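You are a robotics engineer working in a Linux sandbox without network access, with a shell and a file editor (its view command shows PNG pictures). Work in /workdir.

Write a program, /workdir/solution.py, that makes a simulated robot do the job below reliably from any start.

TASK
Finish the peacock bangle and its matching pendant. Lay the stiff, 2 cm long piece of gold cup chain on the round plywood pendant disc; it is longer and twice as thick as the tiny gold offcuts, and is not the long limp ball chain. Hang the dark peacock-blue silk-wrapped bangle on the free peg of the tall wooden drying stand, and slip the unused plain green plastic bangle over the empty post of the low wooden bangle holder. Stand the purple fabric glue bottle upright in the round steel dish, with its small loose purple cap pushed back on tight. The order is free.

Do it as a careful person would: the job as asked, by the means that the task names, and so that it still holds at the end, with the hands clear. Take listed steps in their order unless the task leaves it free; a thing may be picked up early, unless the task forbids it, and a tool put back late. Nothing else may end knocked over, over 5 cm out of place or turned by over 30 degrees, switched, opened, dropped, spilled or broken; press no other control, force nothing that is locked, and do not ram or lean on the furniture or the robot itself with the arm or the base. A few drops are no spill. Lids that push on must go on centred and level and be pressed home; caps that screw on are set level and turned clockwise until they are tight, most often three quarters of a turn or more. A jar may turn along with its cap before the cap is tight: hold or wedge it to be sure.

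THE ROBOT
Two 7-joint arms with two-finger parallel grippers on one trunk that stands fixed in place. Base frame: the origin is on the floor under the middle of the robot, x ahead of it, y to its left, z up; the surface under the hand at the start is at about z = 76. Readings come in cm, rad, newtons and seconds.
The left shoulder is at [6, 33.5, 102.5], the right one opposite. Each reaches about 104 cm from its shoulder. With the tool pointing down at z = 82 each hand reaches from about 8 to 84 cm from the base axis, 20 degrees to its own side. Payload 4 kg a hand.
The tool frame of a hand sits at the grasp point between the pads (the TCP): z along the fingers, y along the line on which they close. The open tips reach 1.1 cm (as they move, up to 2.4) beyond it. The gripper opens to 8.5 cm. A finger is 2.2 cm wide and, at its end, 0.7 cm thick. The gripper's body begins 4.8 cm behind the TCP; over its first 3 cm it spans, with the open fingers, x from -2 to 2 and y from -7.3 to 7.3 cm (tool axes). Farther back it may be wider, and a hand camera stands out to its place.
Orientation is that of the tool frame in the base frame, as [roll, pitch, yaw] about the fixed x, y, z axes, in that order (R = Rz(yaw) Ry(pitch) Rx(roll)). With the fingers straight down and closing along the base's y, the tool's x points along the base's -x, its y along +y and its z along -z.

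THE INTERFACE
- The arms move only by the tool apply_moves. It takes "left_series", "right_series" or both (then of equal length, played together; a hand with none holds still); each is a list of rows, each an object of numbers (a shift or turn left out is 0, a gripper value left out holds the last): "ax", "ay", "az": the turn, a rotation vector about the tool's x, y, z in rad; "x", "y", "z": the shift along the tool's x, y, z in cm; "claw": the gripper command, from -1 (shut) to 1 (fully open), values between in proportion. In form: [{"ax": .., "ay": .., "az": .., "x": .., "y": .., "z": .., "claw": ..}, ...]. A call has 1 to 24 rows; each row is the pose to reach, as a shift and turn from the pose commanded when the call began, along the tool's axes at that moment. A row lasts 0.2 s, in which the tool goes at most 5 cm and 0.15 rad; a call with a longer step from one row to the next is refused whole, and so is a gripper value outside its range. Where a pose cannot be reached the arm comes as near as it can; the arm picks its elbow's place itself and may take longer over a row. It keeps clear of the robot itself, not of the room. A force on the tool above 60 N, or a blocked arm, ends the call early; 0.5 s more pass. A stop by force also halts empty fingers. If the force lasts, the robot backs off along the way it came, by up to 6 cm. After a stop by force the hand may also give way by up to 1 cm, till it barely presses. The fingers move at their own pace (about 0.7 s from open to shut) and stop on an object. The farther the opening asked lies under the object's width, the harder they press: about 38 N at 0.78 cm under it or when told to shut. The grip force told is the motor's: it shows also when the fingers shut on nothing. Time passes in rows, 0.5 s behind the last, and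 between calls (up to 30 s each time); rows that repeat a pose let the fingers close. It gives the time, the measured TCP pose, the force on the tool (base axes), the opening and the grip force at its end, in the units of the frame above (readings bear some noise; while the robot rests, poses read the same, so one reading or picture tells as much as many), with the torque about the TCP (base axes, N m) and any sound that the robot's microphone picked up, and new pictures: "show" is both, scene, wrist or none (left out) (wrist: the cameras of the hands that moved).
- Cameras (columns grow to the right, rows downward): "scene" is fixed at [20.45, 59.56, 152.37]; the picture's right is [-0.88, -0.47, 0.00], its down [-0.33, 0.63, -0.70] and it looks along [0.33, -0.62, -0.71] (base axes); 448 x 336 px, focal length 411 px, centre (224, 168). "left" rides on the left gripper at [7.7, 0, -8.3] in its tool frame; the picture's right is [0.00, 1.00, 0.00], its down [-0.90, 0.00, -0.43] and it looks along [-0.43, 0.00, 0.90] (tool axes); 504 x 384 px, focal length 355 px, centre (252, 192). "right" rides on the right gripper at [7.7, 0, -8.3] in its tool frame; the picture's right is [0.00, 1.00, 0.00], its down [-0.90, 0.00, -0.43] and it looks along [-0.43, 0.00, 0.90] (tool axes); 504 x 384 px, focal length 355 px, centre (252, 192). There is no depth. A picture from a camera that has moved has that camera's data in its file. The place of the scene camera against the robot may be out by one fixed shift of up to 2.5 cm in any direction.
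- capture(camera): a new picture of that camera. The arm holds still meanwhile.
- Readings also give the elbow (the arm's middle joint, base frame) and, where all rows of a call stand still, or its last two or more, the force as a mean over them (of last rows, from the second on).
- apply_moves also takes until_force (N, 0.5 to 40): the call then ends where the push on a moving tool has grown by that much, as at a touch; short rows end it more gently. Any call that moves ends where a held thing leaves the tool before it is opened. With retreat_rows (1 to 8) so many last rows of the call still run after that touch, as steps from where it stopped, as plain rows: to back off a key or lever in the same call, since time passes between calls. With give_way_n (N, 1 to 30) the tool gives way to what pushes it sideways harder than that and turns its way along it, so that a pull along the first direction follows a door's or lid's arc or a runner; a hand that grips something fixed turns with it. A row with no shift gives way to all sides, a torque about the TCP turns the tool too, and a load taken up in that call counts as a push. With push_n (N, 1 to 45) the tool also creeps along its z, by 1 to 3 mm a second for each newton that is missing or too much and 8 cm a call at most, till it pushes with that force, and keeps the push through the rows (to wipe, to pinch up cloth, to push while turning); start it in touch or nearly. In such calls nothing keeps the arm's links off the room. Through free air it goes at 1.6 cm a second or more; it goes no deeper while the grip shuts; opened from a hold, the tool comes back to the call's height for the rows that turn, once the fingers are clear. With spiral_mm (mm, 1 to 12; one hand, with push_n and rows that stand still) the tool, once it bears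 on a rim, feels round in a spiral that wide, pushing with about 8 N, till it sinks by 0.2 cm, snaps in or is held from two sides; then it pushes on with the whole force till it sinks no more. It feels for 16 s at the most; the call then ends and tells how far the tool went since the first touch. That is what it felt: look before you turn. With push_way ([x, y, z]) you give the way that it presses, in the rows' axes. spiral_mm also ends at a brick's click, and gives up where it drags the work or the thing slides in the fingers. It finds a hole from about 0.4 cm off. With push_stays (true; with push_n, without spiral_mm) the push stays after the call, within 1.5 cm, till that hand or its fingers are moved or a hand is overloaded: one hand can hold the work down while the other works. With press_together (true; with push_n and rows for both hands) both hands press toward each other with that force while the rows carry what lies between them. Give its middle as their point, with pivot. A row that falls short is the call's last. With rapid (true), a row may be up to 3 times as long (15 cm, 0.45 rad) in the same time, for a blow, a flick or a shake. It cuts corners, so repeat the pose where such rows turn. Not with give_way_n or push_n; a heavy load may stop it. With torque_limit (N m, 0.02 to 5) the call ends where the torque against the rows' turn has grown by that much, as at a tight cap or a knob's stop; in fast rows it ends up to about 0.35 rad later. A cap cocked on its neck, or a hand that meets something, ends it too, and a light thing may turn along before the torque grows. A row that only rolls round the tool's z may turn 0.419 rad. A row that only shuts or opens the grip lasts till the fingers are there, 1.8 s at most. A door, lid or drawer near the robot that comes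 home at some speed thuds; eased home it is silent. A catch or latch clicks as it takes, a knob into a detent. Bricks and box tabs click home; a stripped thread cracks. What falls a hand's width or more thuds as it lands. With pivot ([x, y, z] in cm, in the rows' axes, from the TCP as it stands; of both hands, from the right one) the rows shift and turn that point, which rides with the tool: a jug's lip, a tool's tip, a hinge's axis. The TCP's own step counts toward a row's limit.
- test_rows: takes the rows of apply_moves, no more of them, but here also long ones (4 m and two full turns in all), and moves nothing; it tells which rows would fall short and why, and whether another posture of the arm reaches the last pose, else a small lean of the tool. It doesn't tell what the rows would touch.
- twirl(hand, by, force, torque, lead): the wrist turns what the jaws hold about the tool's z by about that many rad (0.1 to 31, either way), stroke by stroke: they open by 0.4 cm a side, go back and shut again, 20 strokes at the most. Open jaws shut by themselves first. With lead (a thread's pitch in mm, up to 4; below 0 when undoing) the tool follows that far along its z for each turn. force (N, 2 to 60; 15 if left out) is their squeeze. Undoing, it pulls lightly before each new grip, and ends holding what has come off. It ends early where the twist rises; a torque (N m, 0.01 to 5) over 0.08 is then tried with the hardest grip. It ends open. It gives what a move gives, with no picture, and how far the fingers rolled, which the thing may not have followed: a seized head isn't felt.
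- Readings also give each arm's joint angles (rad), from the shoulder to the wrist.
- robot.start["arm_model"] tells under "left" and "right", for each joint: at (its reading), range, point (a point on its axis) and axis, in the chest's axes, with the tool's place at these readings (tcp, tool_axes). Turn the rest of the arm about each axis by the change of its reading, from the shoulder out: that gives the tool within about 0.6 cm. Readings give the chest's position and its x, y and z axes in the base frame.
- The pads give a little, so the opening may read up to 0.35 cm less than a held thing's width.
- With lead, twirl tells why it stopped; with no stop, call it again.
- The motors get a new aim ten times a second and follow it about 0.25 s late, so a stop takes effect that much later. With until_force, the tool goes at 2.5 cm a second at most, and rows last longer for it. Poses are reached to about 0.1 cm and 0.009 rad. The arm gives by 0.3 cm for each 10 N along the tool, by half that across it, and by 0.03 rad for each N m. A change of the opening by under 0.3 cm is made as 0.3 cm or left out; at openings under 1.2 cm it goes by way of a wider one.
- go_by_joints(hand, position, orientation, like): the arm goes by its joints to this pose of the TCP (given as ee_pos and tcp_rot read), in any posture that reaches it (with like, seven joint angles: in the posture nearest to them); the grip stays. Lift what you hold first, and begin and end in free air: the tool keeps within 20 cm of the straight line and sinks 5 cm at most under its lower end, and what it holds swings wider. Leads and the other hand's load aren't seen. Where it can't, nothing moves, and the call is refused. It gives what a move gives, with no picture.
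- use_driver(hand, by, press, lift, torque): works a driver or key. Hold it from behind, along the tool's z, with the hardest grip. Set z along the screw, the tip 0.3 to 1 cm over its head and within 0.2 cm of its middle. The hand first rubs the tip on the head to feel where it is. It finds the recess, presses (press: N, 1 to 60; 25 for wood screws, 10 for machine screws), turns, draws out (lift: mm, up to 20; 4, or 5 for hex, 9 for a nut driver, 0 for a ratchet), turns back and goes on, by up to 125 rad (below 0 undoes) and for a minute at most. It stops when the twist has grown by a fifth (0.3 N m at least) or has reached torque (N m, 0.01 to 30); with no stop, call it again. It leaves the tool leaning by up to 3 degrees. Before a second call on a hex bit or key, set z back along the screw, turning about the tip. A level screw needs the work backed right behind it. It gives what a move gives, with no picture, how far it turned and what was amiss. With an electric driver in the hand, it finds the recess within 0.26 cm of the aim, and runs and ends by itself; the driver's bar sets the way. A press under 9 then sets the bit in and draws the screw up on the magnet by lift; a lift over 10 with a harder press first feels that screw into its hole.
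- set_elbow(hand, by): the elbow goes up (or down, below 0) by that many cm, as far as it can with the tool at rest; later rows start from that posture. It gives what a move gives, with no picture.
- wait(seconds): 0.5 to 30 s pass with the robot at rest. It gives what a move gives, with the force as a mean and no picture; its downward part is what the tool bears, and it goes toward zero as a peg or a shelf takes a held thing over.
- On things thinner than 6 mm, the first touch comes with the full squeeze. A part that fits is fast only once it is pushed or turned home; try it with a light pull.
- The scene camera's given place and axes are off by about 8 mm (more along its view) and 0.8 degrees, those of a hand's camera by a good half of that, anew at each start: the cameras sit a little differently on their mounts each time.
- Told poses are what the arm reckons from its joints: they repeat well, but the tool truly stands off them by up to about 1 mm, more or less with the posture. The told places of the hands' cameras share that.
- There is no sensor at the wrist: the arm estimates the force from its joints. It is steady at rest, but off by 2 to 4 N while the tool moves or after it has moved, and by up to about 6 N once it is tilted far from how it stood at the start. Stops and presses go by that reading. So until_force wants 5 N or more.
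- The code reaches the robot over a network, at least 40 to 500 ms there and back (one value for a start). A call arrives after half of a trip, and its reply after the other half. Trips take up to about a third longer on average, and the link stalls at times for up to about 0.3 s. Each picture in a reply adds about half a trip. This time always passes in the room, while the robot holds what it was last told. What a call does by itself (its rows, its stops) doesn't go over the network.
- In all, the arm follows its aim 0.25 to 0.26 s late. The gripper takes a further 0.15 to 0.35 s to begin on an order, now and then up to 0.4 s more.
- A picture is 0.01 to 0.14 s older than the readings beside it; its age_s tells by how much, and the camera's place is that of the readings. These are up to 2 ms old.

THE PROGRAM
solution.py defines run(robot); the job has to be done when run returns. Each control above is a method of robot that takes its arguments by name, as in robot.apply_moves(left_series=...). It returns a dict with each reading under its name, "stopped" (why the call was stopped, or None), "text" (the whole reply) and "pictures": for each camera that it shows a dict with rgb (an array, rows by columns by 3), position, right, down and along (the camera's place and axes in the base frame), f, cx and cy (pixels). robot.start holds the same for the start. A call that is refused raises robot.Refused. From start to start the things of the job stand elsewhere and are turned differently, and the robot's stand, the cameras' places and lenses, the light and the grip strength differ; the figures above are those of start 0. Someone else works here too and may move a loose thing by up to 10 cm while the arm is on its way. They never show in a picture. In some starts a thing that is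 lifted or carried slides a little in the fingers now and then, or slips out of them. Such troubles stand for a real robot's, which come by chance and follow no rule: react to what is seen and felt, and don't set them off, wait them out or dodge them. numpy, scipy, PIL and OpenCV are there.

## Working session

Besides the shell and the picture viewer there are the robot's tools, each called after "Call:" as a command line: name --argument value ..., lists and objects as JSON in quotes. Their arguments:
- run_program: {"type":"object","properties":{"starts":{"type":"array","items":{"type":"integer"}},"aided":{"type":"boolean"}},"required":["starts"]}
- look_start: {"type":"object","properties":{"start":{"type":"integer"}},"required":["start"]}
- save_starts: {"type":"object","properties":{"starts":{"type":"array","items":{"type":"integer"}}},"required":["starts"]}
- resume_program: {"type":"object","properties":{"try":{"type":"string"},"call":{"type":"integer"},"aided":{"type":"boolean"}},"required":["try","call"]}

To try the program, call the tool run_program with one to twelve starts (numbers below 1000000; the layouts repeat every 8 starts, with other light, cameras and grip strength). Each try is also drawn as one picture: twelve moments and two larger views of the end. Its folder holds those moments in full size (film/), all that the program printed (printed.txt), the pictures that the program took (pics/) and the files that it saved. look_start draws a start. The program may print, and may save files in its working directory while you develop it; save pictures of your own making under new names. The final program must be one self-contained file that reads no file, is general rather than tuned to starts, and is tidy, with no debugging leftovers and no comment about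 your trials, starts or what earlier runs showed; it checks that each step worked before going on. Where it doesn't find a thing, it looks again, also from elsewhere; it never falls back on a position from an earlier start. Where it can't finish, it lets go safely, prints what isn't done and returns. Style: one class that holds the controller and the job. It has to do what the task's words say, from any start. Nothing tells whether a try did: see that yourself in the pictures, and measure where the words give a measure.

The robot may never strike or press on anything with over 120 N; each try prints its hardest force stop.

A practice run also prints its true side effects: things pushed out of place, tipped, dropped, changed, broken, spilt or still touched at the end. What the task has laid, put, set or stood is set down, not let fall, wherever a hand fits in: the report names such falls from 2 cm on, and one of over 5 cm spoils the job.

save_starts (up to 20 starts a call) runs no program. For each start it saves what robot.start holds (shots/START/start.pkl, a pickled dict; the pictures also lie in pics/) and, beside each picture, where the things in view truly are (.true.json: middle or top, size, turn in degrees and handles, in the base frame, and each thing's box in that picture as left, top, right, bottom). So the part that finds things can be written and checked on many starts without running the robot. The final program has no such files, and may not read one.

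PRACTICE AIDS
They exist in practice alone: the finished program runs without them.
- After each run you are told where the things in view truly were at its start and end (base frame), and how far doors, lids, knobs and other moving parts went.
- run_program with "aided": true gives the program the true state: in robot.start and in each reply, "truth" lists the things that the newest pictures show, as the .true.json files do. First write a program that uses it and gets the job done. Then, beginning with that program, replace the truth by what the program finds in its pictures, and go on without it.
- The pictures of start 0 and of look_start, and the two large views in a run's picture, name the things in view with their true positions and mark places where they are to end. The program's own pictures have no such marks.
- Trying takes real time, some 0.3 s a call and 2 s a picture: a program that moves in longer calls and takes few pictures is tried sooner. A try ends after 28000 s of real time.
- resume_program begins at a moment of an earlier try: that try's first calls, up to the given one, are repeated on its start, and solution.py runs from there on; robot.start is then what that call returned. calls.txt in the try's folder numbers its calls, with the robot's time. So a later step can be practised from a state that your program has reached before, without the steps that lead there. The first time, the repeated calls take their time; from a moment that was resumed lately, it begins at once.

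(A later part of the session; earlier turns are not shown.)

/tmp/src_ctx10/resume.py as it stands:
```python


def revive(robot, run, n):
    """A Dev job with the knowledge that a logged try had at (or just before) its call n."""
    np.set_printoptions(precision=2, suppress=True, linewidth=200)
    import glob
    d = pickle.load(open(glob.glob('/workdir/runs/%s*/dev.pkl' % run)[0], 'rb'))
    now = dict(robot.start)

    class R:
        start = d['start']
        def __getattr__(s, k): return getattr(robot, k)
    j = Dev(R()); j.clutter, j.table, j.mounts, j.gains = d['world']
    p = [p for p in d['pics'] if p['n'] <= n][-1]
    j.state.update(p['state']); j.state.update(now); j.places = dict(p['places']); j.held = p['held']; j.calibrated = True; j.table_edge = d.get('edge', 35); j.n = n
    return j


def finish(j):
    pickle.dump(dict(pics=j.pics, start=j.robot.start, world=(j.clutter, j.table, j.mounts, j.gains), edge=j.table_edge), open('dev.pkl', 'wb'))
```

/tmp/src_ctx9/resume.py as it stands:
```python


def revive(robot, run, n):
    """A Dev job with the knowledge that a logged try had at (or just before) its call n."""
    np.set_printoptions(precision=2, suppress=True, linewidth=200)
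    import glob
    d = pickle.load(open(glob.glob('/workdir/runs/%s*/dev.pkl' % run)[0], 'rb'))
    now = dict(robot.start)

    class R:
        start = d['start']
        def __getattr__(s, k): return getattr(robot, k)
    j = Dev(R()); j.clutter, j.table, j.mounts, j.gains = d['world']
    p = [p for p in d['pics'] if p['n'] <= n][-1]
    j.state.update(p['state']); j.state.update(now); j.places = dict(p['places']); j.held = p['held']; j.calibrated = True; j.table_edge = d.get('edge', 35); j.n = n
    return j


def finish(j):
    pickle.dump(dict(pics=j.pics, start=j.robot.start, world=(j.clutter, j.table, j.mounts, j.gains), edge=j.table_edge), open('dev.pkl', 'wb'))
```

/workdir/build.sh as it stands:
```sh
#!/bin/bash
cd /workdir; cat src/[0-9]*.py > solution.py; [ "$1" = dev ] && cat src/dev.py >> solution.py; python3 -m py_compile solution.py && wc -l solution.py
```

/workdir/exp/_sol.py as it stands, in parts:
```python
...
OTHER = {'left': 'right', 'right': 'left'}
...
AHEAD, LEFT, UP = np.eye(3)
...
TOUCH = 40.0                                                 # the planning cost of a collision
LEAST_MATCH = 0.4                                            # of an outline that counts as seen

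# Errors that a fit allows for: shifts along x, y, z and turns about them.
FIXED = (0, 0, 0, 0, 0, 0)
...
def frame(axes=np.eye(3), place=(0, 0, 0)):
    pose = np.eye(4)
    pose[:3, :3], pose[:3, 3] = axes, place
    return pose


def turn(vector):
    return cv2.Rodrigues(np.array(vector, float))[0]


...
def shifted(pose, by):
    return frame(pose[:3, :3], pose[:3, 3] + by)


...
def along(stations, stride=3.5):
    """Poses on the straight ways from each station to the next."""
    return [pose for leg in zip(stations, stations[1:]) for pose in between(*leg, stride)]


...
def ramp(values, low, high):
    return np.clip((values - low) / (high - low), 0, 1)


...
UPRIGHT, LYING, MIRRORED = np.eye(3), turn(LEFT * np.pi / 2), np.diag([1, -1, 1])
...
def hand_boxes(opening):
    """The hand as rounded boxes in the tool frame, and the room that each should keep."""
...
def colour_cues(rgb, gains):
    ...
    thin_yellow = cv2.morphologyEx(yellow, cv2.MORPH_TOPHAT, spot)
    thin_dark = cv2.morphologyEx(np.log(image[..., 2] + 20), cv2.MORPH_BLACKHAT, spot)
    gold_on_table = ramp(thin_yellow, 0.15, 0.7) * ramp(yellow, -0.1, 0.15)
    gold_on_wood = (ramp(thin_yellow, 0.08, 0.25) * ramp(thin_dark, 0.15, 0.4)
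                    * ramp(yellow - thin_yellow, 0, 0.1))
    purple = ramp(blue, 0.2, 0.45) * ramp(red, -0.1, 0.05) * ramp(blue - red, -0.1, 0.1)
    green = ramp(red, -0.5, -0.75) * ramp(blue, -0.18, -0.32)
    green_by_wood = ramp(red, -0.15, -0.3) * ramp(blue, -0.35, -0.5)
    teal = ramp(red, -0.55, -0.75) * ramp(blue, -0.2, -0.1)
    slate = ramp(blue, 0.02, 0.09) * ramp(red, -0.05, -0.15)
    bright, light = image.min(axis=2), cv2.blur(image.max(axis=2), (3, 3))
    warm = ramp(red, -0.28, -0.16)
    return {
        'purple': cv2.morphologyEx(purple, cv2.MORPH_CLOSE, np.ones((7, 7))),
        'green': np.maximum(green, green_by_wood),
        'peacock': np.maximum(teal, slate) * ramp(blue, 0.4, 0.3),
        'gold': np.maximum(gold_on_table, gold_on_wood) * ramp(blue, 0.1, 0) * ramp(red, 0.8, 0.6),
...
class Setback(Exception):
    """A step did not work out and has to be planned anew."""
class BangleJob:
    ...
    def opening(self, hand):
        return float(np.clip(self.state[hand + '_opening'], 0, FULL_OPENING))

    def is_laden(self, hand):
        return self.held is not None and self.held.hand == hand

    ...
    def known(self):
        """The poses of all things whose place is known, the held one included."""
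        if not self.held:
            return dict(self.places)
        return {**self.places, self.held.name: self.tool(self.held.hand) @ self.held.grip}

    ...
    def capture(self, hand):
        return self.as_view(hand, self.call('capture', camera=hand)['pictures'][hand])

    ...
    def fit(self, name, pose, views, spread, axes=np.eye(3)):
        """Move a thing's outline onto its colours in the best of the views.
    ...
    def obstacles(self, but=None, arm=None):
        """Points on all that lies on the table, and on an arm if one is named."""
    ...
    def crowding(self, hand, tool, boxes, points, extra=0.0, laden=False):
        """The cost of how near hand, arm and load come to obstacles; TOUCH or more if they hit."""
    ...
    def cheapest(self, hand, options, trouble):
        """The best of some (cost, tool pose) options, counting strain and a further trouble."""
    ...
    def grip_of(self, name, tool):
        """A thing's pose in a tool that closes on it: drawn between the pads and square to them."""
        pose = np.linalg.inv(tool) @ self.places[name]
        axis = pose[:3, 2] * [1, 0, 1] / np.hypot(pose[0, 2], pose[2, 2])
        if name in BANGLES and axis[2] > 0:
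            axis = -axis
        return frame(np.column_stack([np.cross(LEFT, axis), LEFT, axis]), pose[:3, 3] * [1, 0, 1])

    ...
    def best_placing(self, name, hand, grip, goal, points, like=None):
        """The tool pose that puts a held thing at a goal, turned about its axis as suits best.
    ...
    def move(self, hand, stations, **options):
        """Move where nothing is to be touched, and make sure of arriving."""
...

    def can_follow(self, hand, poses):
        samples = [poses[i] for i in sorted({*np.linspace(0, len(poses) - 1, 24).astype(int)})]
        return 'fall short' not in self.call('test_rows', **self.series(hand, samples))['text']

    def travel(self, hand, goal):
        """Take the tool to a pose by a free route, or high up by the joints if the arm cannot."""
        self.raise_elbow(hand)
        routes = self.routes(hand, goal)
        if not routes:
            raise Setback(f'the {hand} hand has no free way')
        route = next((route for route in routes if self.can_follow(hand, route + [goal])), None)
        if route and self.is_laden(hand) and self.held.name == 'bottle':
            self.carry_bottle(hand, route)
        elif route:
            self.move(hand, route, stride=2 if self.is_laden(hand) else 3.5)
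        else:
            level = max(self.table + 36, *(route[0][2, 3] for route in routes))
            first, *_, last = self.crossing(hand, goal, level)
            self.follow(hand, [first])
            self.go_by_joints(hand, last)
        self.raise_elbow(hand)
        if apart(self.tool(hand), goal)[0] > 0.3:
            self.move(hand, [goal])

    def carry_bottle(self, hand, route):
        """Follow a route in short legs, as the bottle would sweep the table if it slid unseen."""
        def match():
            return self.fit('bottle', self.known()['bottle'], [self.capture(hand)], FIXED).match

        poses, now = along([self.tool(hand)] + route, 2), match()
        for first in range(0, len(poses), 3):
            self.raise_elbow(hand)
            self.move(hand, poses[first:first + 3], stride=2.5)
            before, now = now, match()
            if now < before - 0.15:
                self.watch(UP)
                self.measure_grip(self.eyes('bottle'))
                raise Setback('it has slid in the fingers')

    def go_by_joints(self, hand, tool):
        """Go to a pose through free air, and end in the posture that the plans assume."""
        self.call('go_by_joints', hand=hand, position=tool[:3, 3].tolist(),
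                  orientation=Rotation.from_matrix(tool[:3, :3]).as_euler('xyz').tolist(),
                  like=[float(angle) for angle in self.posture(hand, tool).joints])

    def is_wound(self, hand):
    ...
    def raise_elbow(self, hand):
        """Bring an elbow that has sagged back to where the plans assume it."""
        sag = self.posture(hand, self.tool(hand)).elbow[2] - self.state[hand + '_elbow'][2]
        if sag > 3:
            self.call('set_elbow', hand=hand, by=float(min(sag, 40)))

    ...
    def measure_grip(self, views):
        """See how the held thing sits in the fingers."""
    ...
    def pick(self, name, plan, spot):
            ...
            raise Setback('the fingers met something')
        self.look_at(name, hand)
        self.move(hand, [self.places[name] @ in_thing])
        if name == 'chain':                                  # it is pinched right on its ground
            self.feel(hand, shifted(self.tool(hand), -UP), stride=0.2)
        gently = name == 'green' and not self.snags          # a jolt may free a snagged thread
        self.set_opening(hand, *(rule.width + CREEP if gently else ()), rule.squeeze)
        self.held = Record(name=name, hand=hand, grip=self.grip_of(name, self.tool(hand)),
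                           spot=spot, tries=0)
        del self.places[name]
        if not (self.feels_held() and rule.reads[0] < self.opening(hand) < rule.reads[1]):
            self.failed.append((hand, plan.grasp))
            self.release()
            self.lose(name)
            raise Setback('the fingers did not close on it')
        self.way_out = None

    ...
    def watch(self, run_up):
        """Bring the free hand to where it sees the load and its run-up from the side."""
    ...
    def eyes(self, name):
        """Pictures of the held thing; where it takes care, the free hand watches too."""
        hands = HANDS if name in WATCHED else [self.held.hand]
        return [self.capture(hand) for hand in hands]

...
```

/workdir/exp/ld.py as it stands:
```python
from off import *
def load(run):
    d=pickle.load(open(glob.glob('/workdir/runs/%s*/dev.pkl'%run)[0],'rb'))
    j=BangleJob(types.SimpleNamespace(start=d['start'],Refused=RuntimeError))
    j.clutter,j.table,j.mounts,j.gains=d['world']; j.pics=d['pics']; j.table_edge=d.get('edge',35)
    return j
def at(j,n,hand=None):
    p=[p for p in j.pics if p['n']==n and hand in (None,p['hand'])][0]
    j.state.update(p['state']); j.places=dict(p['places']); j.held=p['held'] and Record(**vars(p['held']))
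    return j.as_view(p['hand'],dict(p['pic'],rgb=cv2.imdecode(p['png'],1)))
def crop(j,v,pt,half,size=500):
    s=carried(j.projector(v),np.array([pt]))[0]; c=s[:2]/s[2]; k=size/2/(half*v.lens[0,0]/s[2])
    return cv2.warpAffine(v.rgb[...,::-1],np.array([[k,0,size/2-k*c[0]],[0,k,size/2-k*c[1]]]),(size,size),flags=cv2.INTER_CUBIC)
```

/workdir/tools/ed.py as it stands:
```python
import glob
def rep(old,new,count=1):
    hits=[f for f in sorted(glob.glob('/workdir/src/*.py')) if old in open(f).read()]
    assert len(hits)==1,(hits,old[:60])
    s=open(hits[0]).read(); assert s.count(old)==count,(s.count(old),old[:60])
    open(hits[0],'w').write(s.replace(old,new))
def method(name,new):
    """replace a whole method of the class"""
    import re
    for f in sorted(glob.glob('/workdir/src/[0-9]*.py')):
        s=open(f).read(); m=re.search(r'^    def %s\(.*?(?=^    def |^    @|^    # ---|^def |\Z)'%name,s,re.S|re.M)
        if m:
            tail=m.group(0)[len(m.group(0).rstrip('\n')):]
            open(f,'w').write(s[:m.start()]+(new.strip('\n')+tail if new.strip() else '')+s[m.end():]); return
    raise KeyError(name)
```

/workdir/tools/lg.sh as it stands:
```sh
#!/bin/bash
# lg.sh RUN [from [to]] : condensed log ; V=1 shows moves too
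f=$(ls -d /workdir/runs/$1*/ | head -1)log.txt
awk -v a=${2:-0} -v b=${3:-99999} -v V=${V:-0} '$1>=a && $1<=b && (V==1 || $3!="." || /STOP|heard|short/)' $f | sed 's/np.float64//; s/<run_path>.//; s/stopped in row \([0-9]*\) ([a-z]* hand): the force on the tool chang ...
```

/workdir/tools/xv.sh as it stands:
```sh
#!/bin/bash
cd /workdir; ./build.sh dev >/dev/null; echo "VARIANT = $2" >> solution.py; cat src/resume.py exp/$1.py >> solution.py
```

View /workdir/view/a.png

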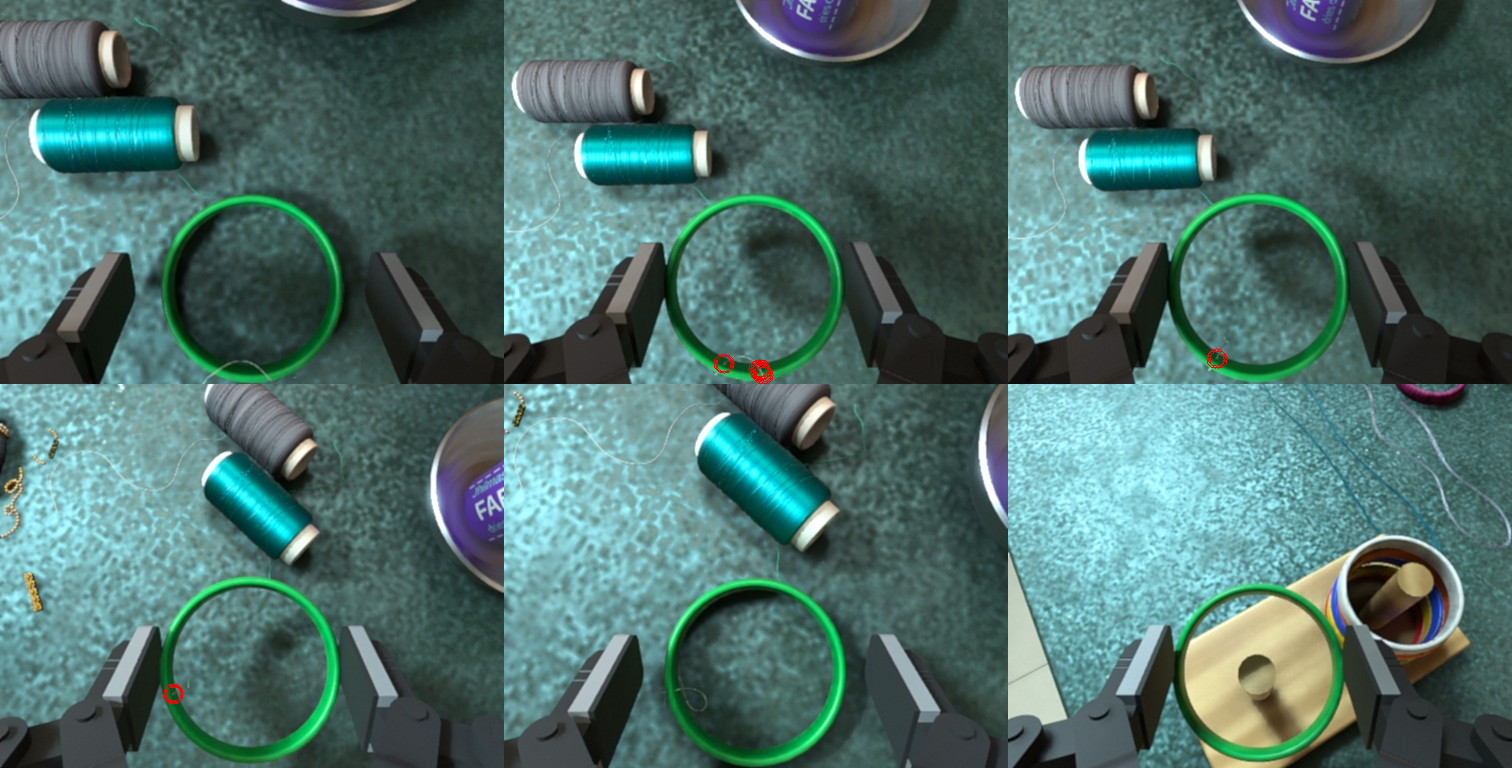

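```bash
cd /workdir; cat > /tmp/e1.py <<'E'
import sys; sys.path.insert(0,'tools')
from ed import *
rep("""teal = ramp(red, -0.55, -0.75) * ramp(blue, -0.2, -0.1)""","""teal = ramp(red, -0.55, -0.75) * ramp(blue - 0.22 * red, -0.06, 0.04)""")
method('carry_bottle','''    def carry_bottle(self, hand, route):
        """Follow a route in short legs, as the bottle would sweep the table if it slid unseen."""
        poses = along([self.tool(hand)] + route, 2)
        for first in range(0, len(poses), 3):
            self.check_for_slide()
            self.raise_elbow(hand)
            self.move(hand, poses[first:first + 3], stride=2.5)
        self.check_for_slide()

    def check_for_slide(self):
        """Make sure that the load still shows where it should; if not, see where it is now."""
        def match():
            return self.fit(name, self.known()[name], [self.capture(self.held.hand)], FIXED).match

        name = self.held.name
        if match() < self.held.match - 0.2:
            self.watch(UP)
            self.measure_grip(self.eyes(name))
            self.held.match = match()
            raise Setback('it has slid in the fingers')
''')
rep("""                           spot=spot, tries=0)""","""                           spot=spot, tries=0, match=USUAL_MATCH)""")
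rep("""LEAST_MATCH = 0.4                                            # of an outline that counts as seen
""","""LEAST_MATCH, USUAL_MATCH = 0.4, 0.78                         # of the outline of a thing that is seen
""")
rep("""        routes = self.routes(hand, goal)
        if not routes:
            raise Setback(f'the {hand} hand has no free way')
""","""        routes = self.routes(hand, goal)
        if not routes and self.back_out(hand):
            routes = self.routes(hand, goal)
        if not routes:
            raise Setback(f'the {hand} hand has no free way')
""")
rep("""    def can_follow(self, hand, poses):""",'''    def back_out(self, hand):
        """Take a hand sideways from under whatever keeps it from rising. Returns whether it did."""
        start, laden = self.tool(hand), self.is_laden(hand)
        points, boxes = self.obstacles(arm=OTHER[hand]), hand_boxes(self.opening(hand))
        options = [(0, start)] + [
            (0.1 * distance, shifted(start, distance * turn(UP * heading)[:, 0]))
            for distance in (3, 6, 9, 13) for heading in np.arange(12) * np.pi / 6]

        def trouble(tool):
            costs = [self.crowding(hand, pose, boxes, points, 1.2, laden)
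                     for pose in along([start, tool, shifted(tool, 20 * UP)], 1.5)]
            over_edge = laden * ramp(tool[0, 3] - self.table_edge, 5, 0)
            return max(costs) + np.mean(costs) + 3 * over_edge

        tool = self.cheapest(hand, options, trouble).tool
        if tool is None or tool is start:
            return False
        self.move(hand, [tool], stride=1.5)
        return True

    def can_follow(self, hand, poses):''')
E
python3 /tmp/e1.py; ./build.sh dev; awk 'length>100{print FILENAME": "FNR}' src/[0-9]*.py
cat > exp/p4.py <<'E'
from ld import *
j=load('057_start66')
v=at(j,309,'right')
j.places['peacock']=frame(UPRIGHT,[50.99,-27.99,78.02])
T=j.tool('right'); T[:3,3]=[51.11,-28.38,79.91]
j.held=Record(name='peacock',hand='right',grip=j.grip_of('peacock',T),spot=None,tries=0,match=.78); del j.places['peacock']
j.state['right_ee_pos']=[50.94,-28.28,82.5]; j.state['right_opening']=5.17
def mv(h,st,**k):
    print('move',st[-1][:3,3]); j.state[h+'_ee_pos']=list(st[-1][:3,3])
j.move=mv
goal=j.goal('peacock'); pl=j.best_placing('peacock','right',j.held.grip,goal,j.obstacles()); print(pl.cost,pl.tool[:3,3],pl.tool[:3,2])
start=shifted(pl.tool,goal.stations[0])
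t=time.time(); print(len(j.routes('right',start)),time.time()-t)
t=time.time(); print(j.back_out('right'),time.time()-t)
R=j.routes('right',start); print(len(R))
if R:
    for p in R[0][::3]: print(p[:3,3],p[:3,2],j.load(p)[:,2].min().round(1))
E
cd exp; python3 p4.py; python3 p1.py
```

```text
1777 solution.py
src/1_head.py: 48
0.9270581094494827 [ 52.78 -31.21  89.83] [ 0.64  0.77 -0.  ]
0 10.6935133934021
move [ 46.44 -36.07  82.5 ]
True 3.268059253692627
22
[ 46.44 -36.07  81.72] [ 0.18  0.66 -0.73] 79.2
[ 46.34 -35.3   82.31] [ 0.28  0.7  -0.65] 79.2
[ 46.23 -34.53  82.73] [ 0.38  0.74 -0.55] 79.1
[ 46.13 -33.75  83.01] [ 0.46  0.77 -0.44] 79.1
[ 46.02 -32.98  83.56] [ 0.53  0.78 -0.32] 79.5
[ 45.92 -32.2   84.89] [ 0.59  0.79 -0.19] 80.9
[ 45.81 -31.43  85.48] [ 0.63  0.78 -0.05] 81.9
306 0.6610343155628586 0.5985409123553845 [ 50.82 -28.47  78.02]
 miss px 2135 of 3901 [-0.44 -0.21 -0.12] [-0.29 -0.03  0.02] [27. 40. 56.]
379 0.6021462745630747 0.6171804091522595 [ 50.82 -28.27  78.02]
 miss px 2573 of 3907 [-0.74 -0.19 -0.1 ] [-0.44 -0.06  0.  ] [27. 44. 78.]
690 0.6341803867890666 0.6085662537657914 [ 50.76 -28.14  78.02]
 miss px 2669 of 3965 [-0.69 -0.19 -0.07] [-0.49 -0.07 -0.  ] [22. 38. 71.]
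370 0.6666084447055592 0.9225150576751078 [ 51.03 -28.57  78.02]
 miss px 124 of 373 [-1.03 -0.33 -0.18] [-0.39 -0.05  0.04] [36. 60. 83.]
```

```bash
cd /workdir; python3 - <<'E'
import sys; sys.path.insert(0,'tools')
from ed import *
rep("""LEAST_MATCH, USUAL_MATCH = 0.4, 0.78                         # of the outline of a thing that is seen
""","""LEAST_MATCH, USUAL_MATCH = 0.4, 0.78                         # of an outline that counts as seen
""")
E
cat exp/x15.py; V=1 W=120 tools/lg.sh 057_start67 | awk '/pick bottle/{n++} n==2' | head -24; sed -n '305,313p' runs/057_start66/calls.txt
```

```text
def run(robot):
    RUN, N, LIKE, NAMES, CAPPED = VARIANT
    j = revive(robot, RUN, LIKE); j.n = N
    j.spare_surveys = 2; j.capped = CAPPED
    if j.held: j.held.tries = 0
    try:
        if NAMES[0] == 'green':
            d = pickle.load(open('/workdir/runs/%s/dev.pkl' % RUN, 'rb')); p = [p for p in d['pics'] if p['n'] == 193][0]
            j.threads = carried(p['places']['green'], [[-3, 1.2, 0.55]])
            j.threads = p['places']['green'][:3, 3] + np.array([[-3.05, 0.85, 0.55]])
            shed = j.shed_threads; j.shed_threads = lambda: None
            j.attempt('lift', j.lift); j.shed_threads = shed
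        for name in NAMES:
            for k in range(6):
                if not j.is_done(name): j.attempt(name, j.advance, name)
            print(name, j.is_done(name))
    finally:
        finish(j)
167 282 == pick bottle
169 290 . r 21 [55.51 -36.06 112.03] hd69 t25 w8.50 g0.2 F [0 -2 -1] q [0.1 0.4 0.6 1.2 -0.7 1.6 1.] e141 
170 294 . r 16 [50.04 -59.96 112.13] hd-30 t20 w8.50 g0.1 F [0 -1 -2] q [0.2 0.3 1. 1.4 -0.4 1.2 0.3] e142 
172 301 . l 21 [50.65 54.09 112.05] hd15 t21 w2.52 g0.0 F [1 0 3] q [0.4 0.3 1.2 1.5 2.7 -1.2 -2.7] e143 
173 302 . l 4 [49.98 60.05 112.06] hd31 t20 w2.52 g0.1 F [-1 -2 0] q [0.3 0.4 1.3 1.4 2.6 -1.3 -2.7] e141 
174 314 go_by_joints l 0 [49.94 60. 112.08] hd30 t20 w2.52 g0.0 F [0 1 1] q [-0.6 0.2 -0. 1.4 0. 1.1 0.] e143 
175 316 . r 1 [50.04 -59.96 112.14] hd-30 t20 w6.05 g0.0 F [0 -2 -1] q [0.2 0.3 1. 1.4 -0.4 1.2 0.3] e142 
177 321 . r 23 [54.69 -2.45 112.06] hd30 t57 w6.05 g0.0 F [0 -2 -1] q [1. 0.1 0.5 2. 0.1 0.1 -0.1] e144 
178 324 . r 9 [54.52 -2.64 88.96] hd30 t57 w6.05 g0.0 F [0 -3 -1] q [0.7 0.6 0.1 2.3 0. -0.8 -0.1] e137 
179 324 FIT bottle [62.12 1.95 83.34] ax [0. 0. 1.] d [-0.14 -0.04 0.] 0deg m0.95 v0.95 c0.04
180 326 . r 4 [57.33 -0.74 86.83] hd30 t57 w6.05 g0.0 F [-1 -2 -2] q [0.7 0.7 0.1 2.2 0. -0.8 -0.1] e134 
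181 329 . r 12 {'until_force': 10} [60.98 1.24 84.13] hd30 t57 w6.05 g0.1 F [0 -2 -2] q [0.7 0.8 0.1 2.1 0. -0.7 -0.1] e
182 329 FIT bottle [62.15 2. 83.34] ax [0. 0. 1.] d [0.03 0.05 0.] 0deg m0.83 v0.96 c0.04
183 330 . r 3 [61.03 1.36 84.09] hd30 t57 w6.05 g0.0 F [1 -2 -2] q [0.7 0.8 0.1 2.1 0. -0.7 -0.1] e131 
184 332 . r 1 [61.03 1.36 84.1] hd30 t57 w3.85 g26.9 F [1 -2 -2] q [0.7 0.8 0.1 2.1 0. -0.7 -0.1] e131 
184 332 == lift 
185 334 . r 5 [61.03 1.37 87.11] hd30 t57 w3.85 g27.4 F [0 -3 -4] q [0.7 0.7 0.1 2.1 0. -0.6 -0.1] e134 
185 334 == put bottle
187 334 FIT bottle [62.15 2.02 86.35] ax [0. -0. 1.] d [0. 0. 0.] 0deg m0.42 v0.79 c0.05
188 341 . r 5 [64.42 1.15 87.08] hd28 t57 w3.85 g27.3 F [0 -2 -3] q [0.6 0.8 0.1 2. 0. -0.6 -0.1] e133 
189 341 FIT bottle [65.56 1.77 86.32] ax [0. 0. 1.] d [0. 0. 0.] 0deg m0.41 v0.78 c0.04
190 343 . r 5 [68.93 -0.07 87.09] hd27 t56 w3.85 g26.4 F [-1 -2 -3] q [0.6 0.8 0.1 1.8 0.1 -0.5 -0.1] e132 
191 343 FIT bottle [70.08 0.52 86.32] ax [0.01 -0. 1.] d [0. 0. 0.] 0deg m0.41 v0.80 c0.06
192 345 . r 5 [72.42 -2.78 87.21] hd25 t56 w3.85 g26.8 F [-2 -3 -2] q [0.5 0.8 0.1 1.8 0.1 -0.4 -0.2] e131 
305 612.9 s apply_moves
306 613.2 s capture
307 614.9 s apply_moves
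308 618.0 s apply_moves
309 618.2 s capture
310 619.7 s apply_moves
311 621.3 s apply_moves
312 623.0 s apply_moves
313 637.1 s wait
```

```bash
cd /workdir; sed -i 's/    if j.held: j.held.tries = 0/    if j.held: j.held.tries = 0; j.held.match = USUAL_MATCH/' exp/x15.py; tools/xv.sh x15 "('057_start66',300,306,('peacock',),True)"
```

```text
(no output)
```

Call:
resume_program --try "runs/057_start66" --call 300

```text
start 66: the program ran to its end; ended at 682 s after 33 calls; force stops 0; side effects: none; picture: runs/058_start66/film.png
truly, at the start (base frame, cm): gold cup chain middle [47.8, -2.8, 76.2], turned 99.0 degrees; plywood pendant disc middle [45.4, 12.5, 76.1], turned -112.0 degrees; peacock silk bangle middle [80.1, 14.2, 76.6], turned -90.0 degrees; drying peg top [55.0, -30.5, 92.7], turned -90.0 degrees; plastic bangle middle [78.5, -5.4, 76.6], turned -90.0 degrees; front bangle post top [52.4, 31.0, 77.4], turned -90.0 degrees; fabric glue bottle middle [73.2, 0.3, 77.9], turned 94.0 degrees; steel dish middle [96.0, -11.2, 77.6], turned 163.0 degrees; beaded silk bangle middle [53.2, -19.5, 89.7], turned -90.0 degrees; beaded silk bangle middle [55.6, -19.5, 89.7], turned -90.0 degrees; beaded silk bangle middle [58.0, -19.5, 89.7], turned -90.0 degrees; drying stand middle [56.0, -25.0, 84.7], turned -90.0 degrees; round stone middle [72.1, -28.0, 76.5], turned 35.0 degrees; oval stone middle [70.5, -34.3, 76.5], turned -83.0 degrees; tweezer leg middle [72.3, -20.0, 76.4], turned to -0.0 degrees (shut 0.0, open 5.0); tweezers middle [73.5, -19.4, 76.4], turned -2.0 degrees
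truly, at the end (base frame, cm): plywood pendant disc middle [45.4, 12.5, 76.1], turned -112.0 degrees; peacock silk bangle middle [54.1, -30.1, 89.7], turned -86.0 degrees; drying peg top [54.4, -30.0, 92.7], turned -92.0 degrees; plastic bangle middle [52.4, 30.8, 78.0], turned -19.0 degrees; front bangle post top [52.4, 30.8, 77.4], turned -90.0 degrees; fabric glue bottle middle [96.1, -11.4, 84.0], turned -90.0 degrees; steel dish middle [96.0, -11.2, 77.6], turned 163.0 degrees; beaded silk bangle middle [53.1, -18.9, 89.7], turned -93.0 degrees; beaded silk bangle middle [55.4, -19.0, 89.7], turned -93.0 degrees; beaded silk bangle middle [57.8, -19.1, 89.7], turned -93.0 degrees; drying stand middle [55.7, -24.5, 84.7], turned -92.0 degrees; stone tray middle [73.5, -32.5, 76.7], turned -90.0 degrees; tweezer leg middle [72.3, -20.0, 76.4], turned to -0.0 degrees (shut 0.0, open 5.0); tweezers middle [73.5, -19.4, 76.4], turned -2.0 degrees; cotton swab middle [84.0, -42.5, 76.2], turned -10.0 degrees; cotton swab middle [84.0, -44.5, 76.2], turned 4.0 degrees
truly, parts that move: tweezer leg turns from 0 (shut) to 5 (open) degrees: -0 at the start, -0 to -0 on the way, -0 at the end
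peacock True
```

```bash
cd /workdir; V=1 W=120 tools/lg.sh 058 | grep -v "FIT" | head -40; tools/xv.sh x15 "('057_start67',185,187,('bottle',),True)"
```

```text
300 598 PLAN peacock ('right', (3.0))
300 598 == pick peacock
301 603 . r 1 [43.23 -30.62 107.64] hd1 t20 w8.36 g0.2 F [-2 1 1] q [0. -0.1 -0.1 1.9 0. 1. -0.1] e144 
303 608 . r 21 [48.4 -34.56 107.62] hd72 t38f w8.36 g0.1 F [0 0 1] q [-0.3 0.3 0.3 1.6 -0.7 1.4 -0.9] e143 
304 610 . r 5 [49.19 -35.07 107.66] hd75 t43f w8.36 g0.1 F [1 0 2] q [-0.3 0.4 0.3 1.6 -0.8 1.5 -1.] e142 
305 613 . r 9 [49.21 -35.16 86.08] hd75 t43f w8.36 g0.1 F [0 -1 2] q [-0.4 0.7 0.2 1.9 -1. 1.1 -0.6] e135 
307 615 . r 4 [49.81 -32.1 83.19] hd75 t43f w8.36 g0.1 F [0 0 2] q [-0.3 0.7 0.2 1.9 -1. 1.1 -0.5] e133 
308 618 . r 13 {'until_force': 10} [50.71 -28.77 79.54] hd75 t43f w8.36 g0.1 F [1 0 1] q [-0.3 0.8 0.1 1.9 -1.2 1. -0.5]
310 620 . r 3 [51.06 -28.29 79.56] hd75 t43f w8.36 g0.0 F [-1 -1 1] q [-0.3 0.8 0.1 1.9 -1.2 0.9 -0.5] e131 
311 621 . r 1 [51.18 -28.36 79.9] hd74 t43f w5.21 g11.7 F [1 -1 9] q [-0.3 0.8 0.1 1.9 -1.2 0.9 -0.5] e131 
311 621 == lift 
312 623 . r 5 [51.05 -28.31 82.49] hd75 t43f w5.17 g9.4 F [-1 1 -1] q [-0.3 0.8 0.1 1.9 -1.1 1. -0.5] e133 
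312 623 == put peacock
313 640 . r 8 [46.51 -36.02 82.49] hd75 t43f w5.17 g9.0 F [0 -1 0] q [-0.4 0.8 0.2 2. -1. 1.1 -0.4] e133 
315 652 . r 22 [45.85 -31.27 85.56] hd51 t90 w5.17 g9.1 F [0 -1 1] q [-1. 1.3 -0.2 2.2 -1.4 1.3 1.9] e115 
316 654 . r 4 [45.8 -31.24 91.81] hd51 t90 w5.17 g8.9 F [0 0 0] q [-1. 1.1 -0.2 2.3 -1.4 1.3 1.7] e122 
317 655 . l 1 [50.01 60. 112.] hd30 t20 w8.47 g0.1 F [0 2 2] q [-0.5 0.2 0. 1.4 -0. 1.1 0.] e143 
319 661 . l 21 [46.46 11.01 111.97] hd-68 t50 w8.47 g0.2 F [4 2 3] q [-0.4 0.1 -0.4 1.9 -1. 1. 1.2] e144 
320 664 . l 11 [45.24 -11.02 112.02] hd-75 t75 w8.47 g0.1 F [0 0 3] q [-0. 0.4 -0.6 2. -1.9 0.7 2.5] e142 
321 666 . l 6 [45.17 -11.05 99.78] hd-75 t75 w8.47 g0.0 F [2 0 7] q [0.2 0.6 -0.4 2.2 -2.2 0.9 3.] e136 
324 668 . r 3 [45.65 -30.75 91.9] hd50 t89 w5.17 g8.9 F [-1 0 2] q [-1. 1.1 -0.2 2.3 -1.4 1.3 1.8] e122 
324 668 == bring_in peacock
325 672 . r 17 {'until_force': 8} [52.63 -30.87 91.82] hd49 t89 w5.17 g9.1 F [-2 0 2] q [-0.9 1.1 -0.3 2.2 -1.5 1.3 1.7]
326 675 . r 8 {'until_force': 5} [52.7 -30.94 90.8] hd50 t89 w5.17 g8.2 F [-1 0 4] q [-0.9 1.1 -0.3 2.1 -1.5 1.3 1.7] e1
328 675 == release 
329 677 . r 1 [52.69 -30.92 90.63] hd50 t88 w8.51 g0.1 F [0 0 2] q [-0.9 1.1 -0.3 2.2 -1.5 1.3 1.7] e122 
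330 680 . r 7 [46.84 -37.84 90.88] hd50 t88 w8.51 g0.0 F [0 0 1] q [-1.1 1.1 -0.2 2.1 -1.3 1.4 1.6] e123 
```

Call:
resume_program --try "runs/057_start67" --call 185

```text
start 67: the program ran to its end; ended at 418 s after 52 calls; force stops 0; side effects: none; picture: runs/059_start67/film.png
truly, at the start (base frame, cm): gold cup chain middle [36.8, 11.5, 76.2], turned 170.0 degrees; plywood pendant disc middle [47.7, 13.9, 76.1], turned 153.0 degrees; peacock silk bangle middle [75.1, 14.2, 76.6], turned -90.0 degrees; drying peg top [50.0, -30.5, 92.7], turned -90.0 degrees; plastic bangle middle [73.6, -5.4, 76.6], turned -90.0 degrees; front bangle post top [47.4, 31.0, 77.4], turned -90.0 degrees; fabric glue bottle middle [68.2, 0.3, 77.9], turned 94.0 degrees; steel dish middle [91.4, -18.2, 77.6], turned 161.0 degrees; beaded silk bangle middle [48.2, -19.5, 89.7], turned -90.0 degrees; beaded silk bangle middle [50.6, -19.5, 89.7], turned -90.0 degrees; beaded silk bangle middle [53.0, -19.5, 89.7], turned -90.0 degrees; drying stand middle [51.0, -25.0, 84.7], turned -90.0 degrees; plastic bangle middle [56.5, 31.1, 82.9], turned -18.0 degrees; glue cap middle [52.0, 1.0, 77.5], turned -90.0 degrees; plastic bangle middle [56.7, 30.9, 81.7], turned -36.0 degrees; plastic bangle middle [56.6, 31.1, 80.5], turned -54.0 degrees
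truly, at the end (base frame, cm): peacock silk bangle middle [75.1, 14.2, 76.6], turned -90.0 degrees; drying peg top [50.0, -30.5, 92.7], turned -90.0 degrees; plastic bangle middle [73.6, -5.4, 76.6], turned -90.0 degrees; front bangle post top [47.4, 31.0, 77.4], turned -90.0 degrees; fabric glue bottle middle [91.5, -18.6, 84.0], turned -134.0 degrees; steel dish middle [91.4, -18.2, 77.6], turned 161.0 degrees; glue cap middle [91.5, -18.6, 90.3], turned -135.0 degrees; lid middle [93.0, -28.5, 84.4], turned -90.0 degrees; silk thread spool middle [84.0, 0.1, 77.4], turned 165.0 degrees; silk thread spool middle [80.3, -2.0, 77.4], turned 166.0 degrees; bead jar middle [93.0, -28.5, 80.4], turned -90.0 degrees; teal thread end middle [83.7, -3.7, 76.1]; lid middle [92.5, -37.5, 84.4], turned -90.0 degrees; oval stone middle [70.6, -28.0, 76.5], turned -57.0 degrees; round stone middle [71.7, -30.8, 76.5], turned -21.0 degrees; oval stone middle [70.4, -30.0, 76.5], turned 33.0 degrees
truly, parts that move: tweezer leg turns from 0 (shut) to 5 (open) degrees: -0 at the start, -0 to -0 on the way, -0 at the end
bottle: it has slid in the fingers
bottle True
```

```bash
cd /workdir; ./build.sh dev
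```

```text
1777 solution.py
```

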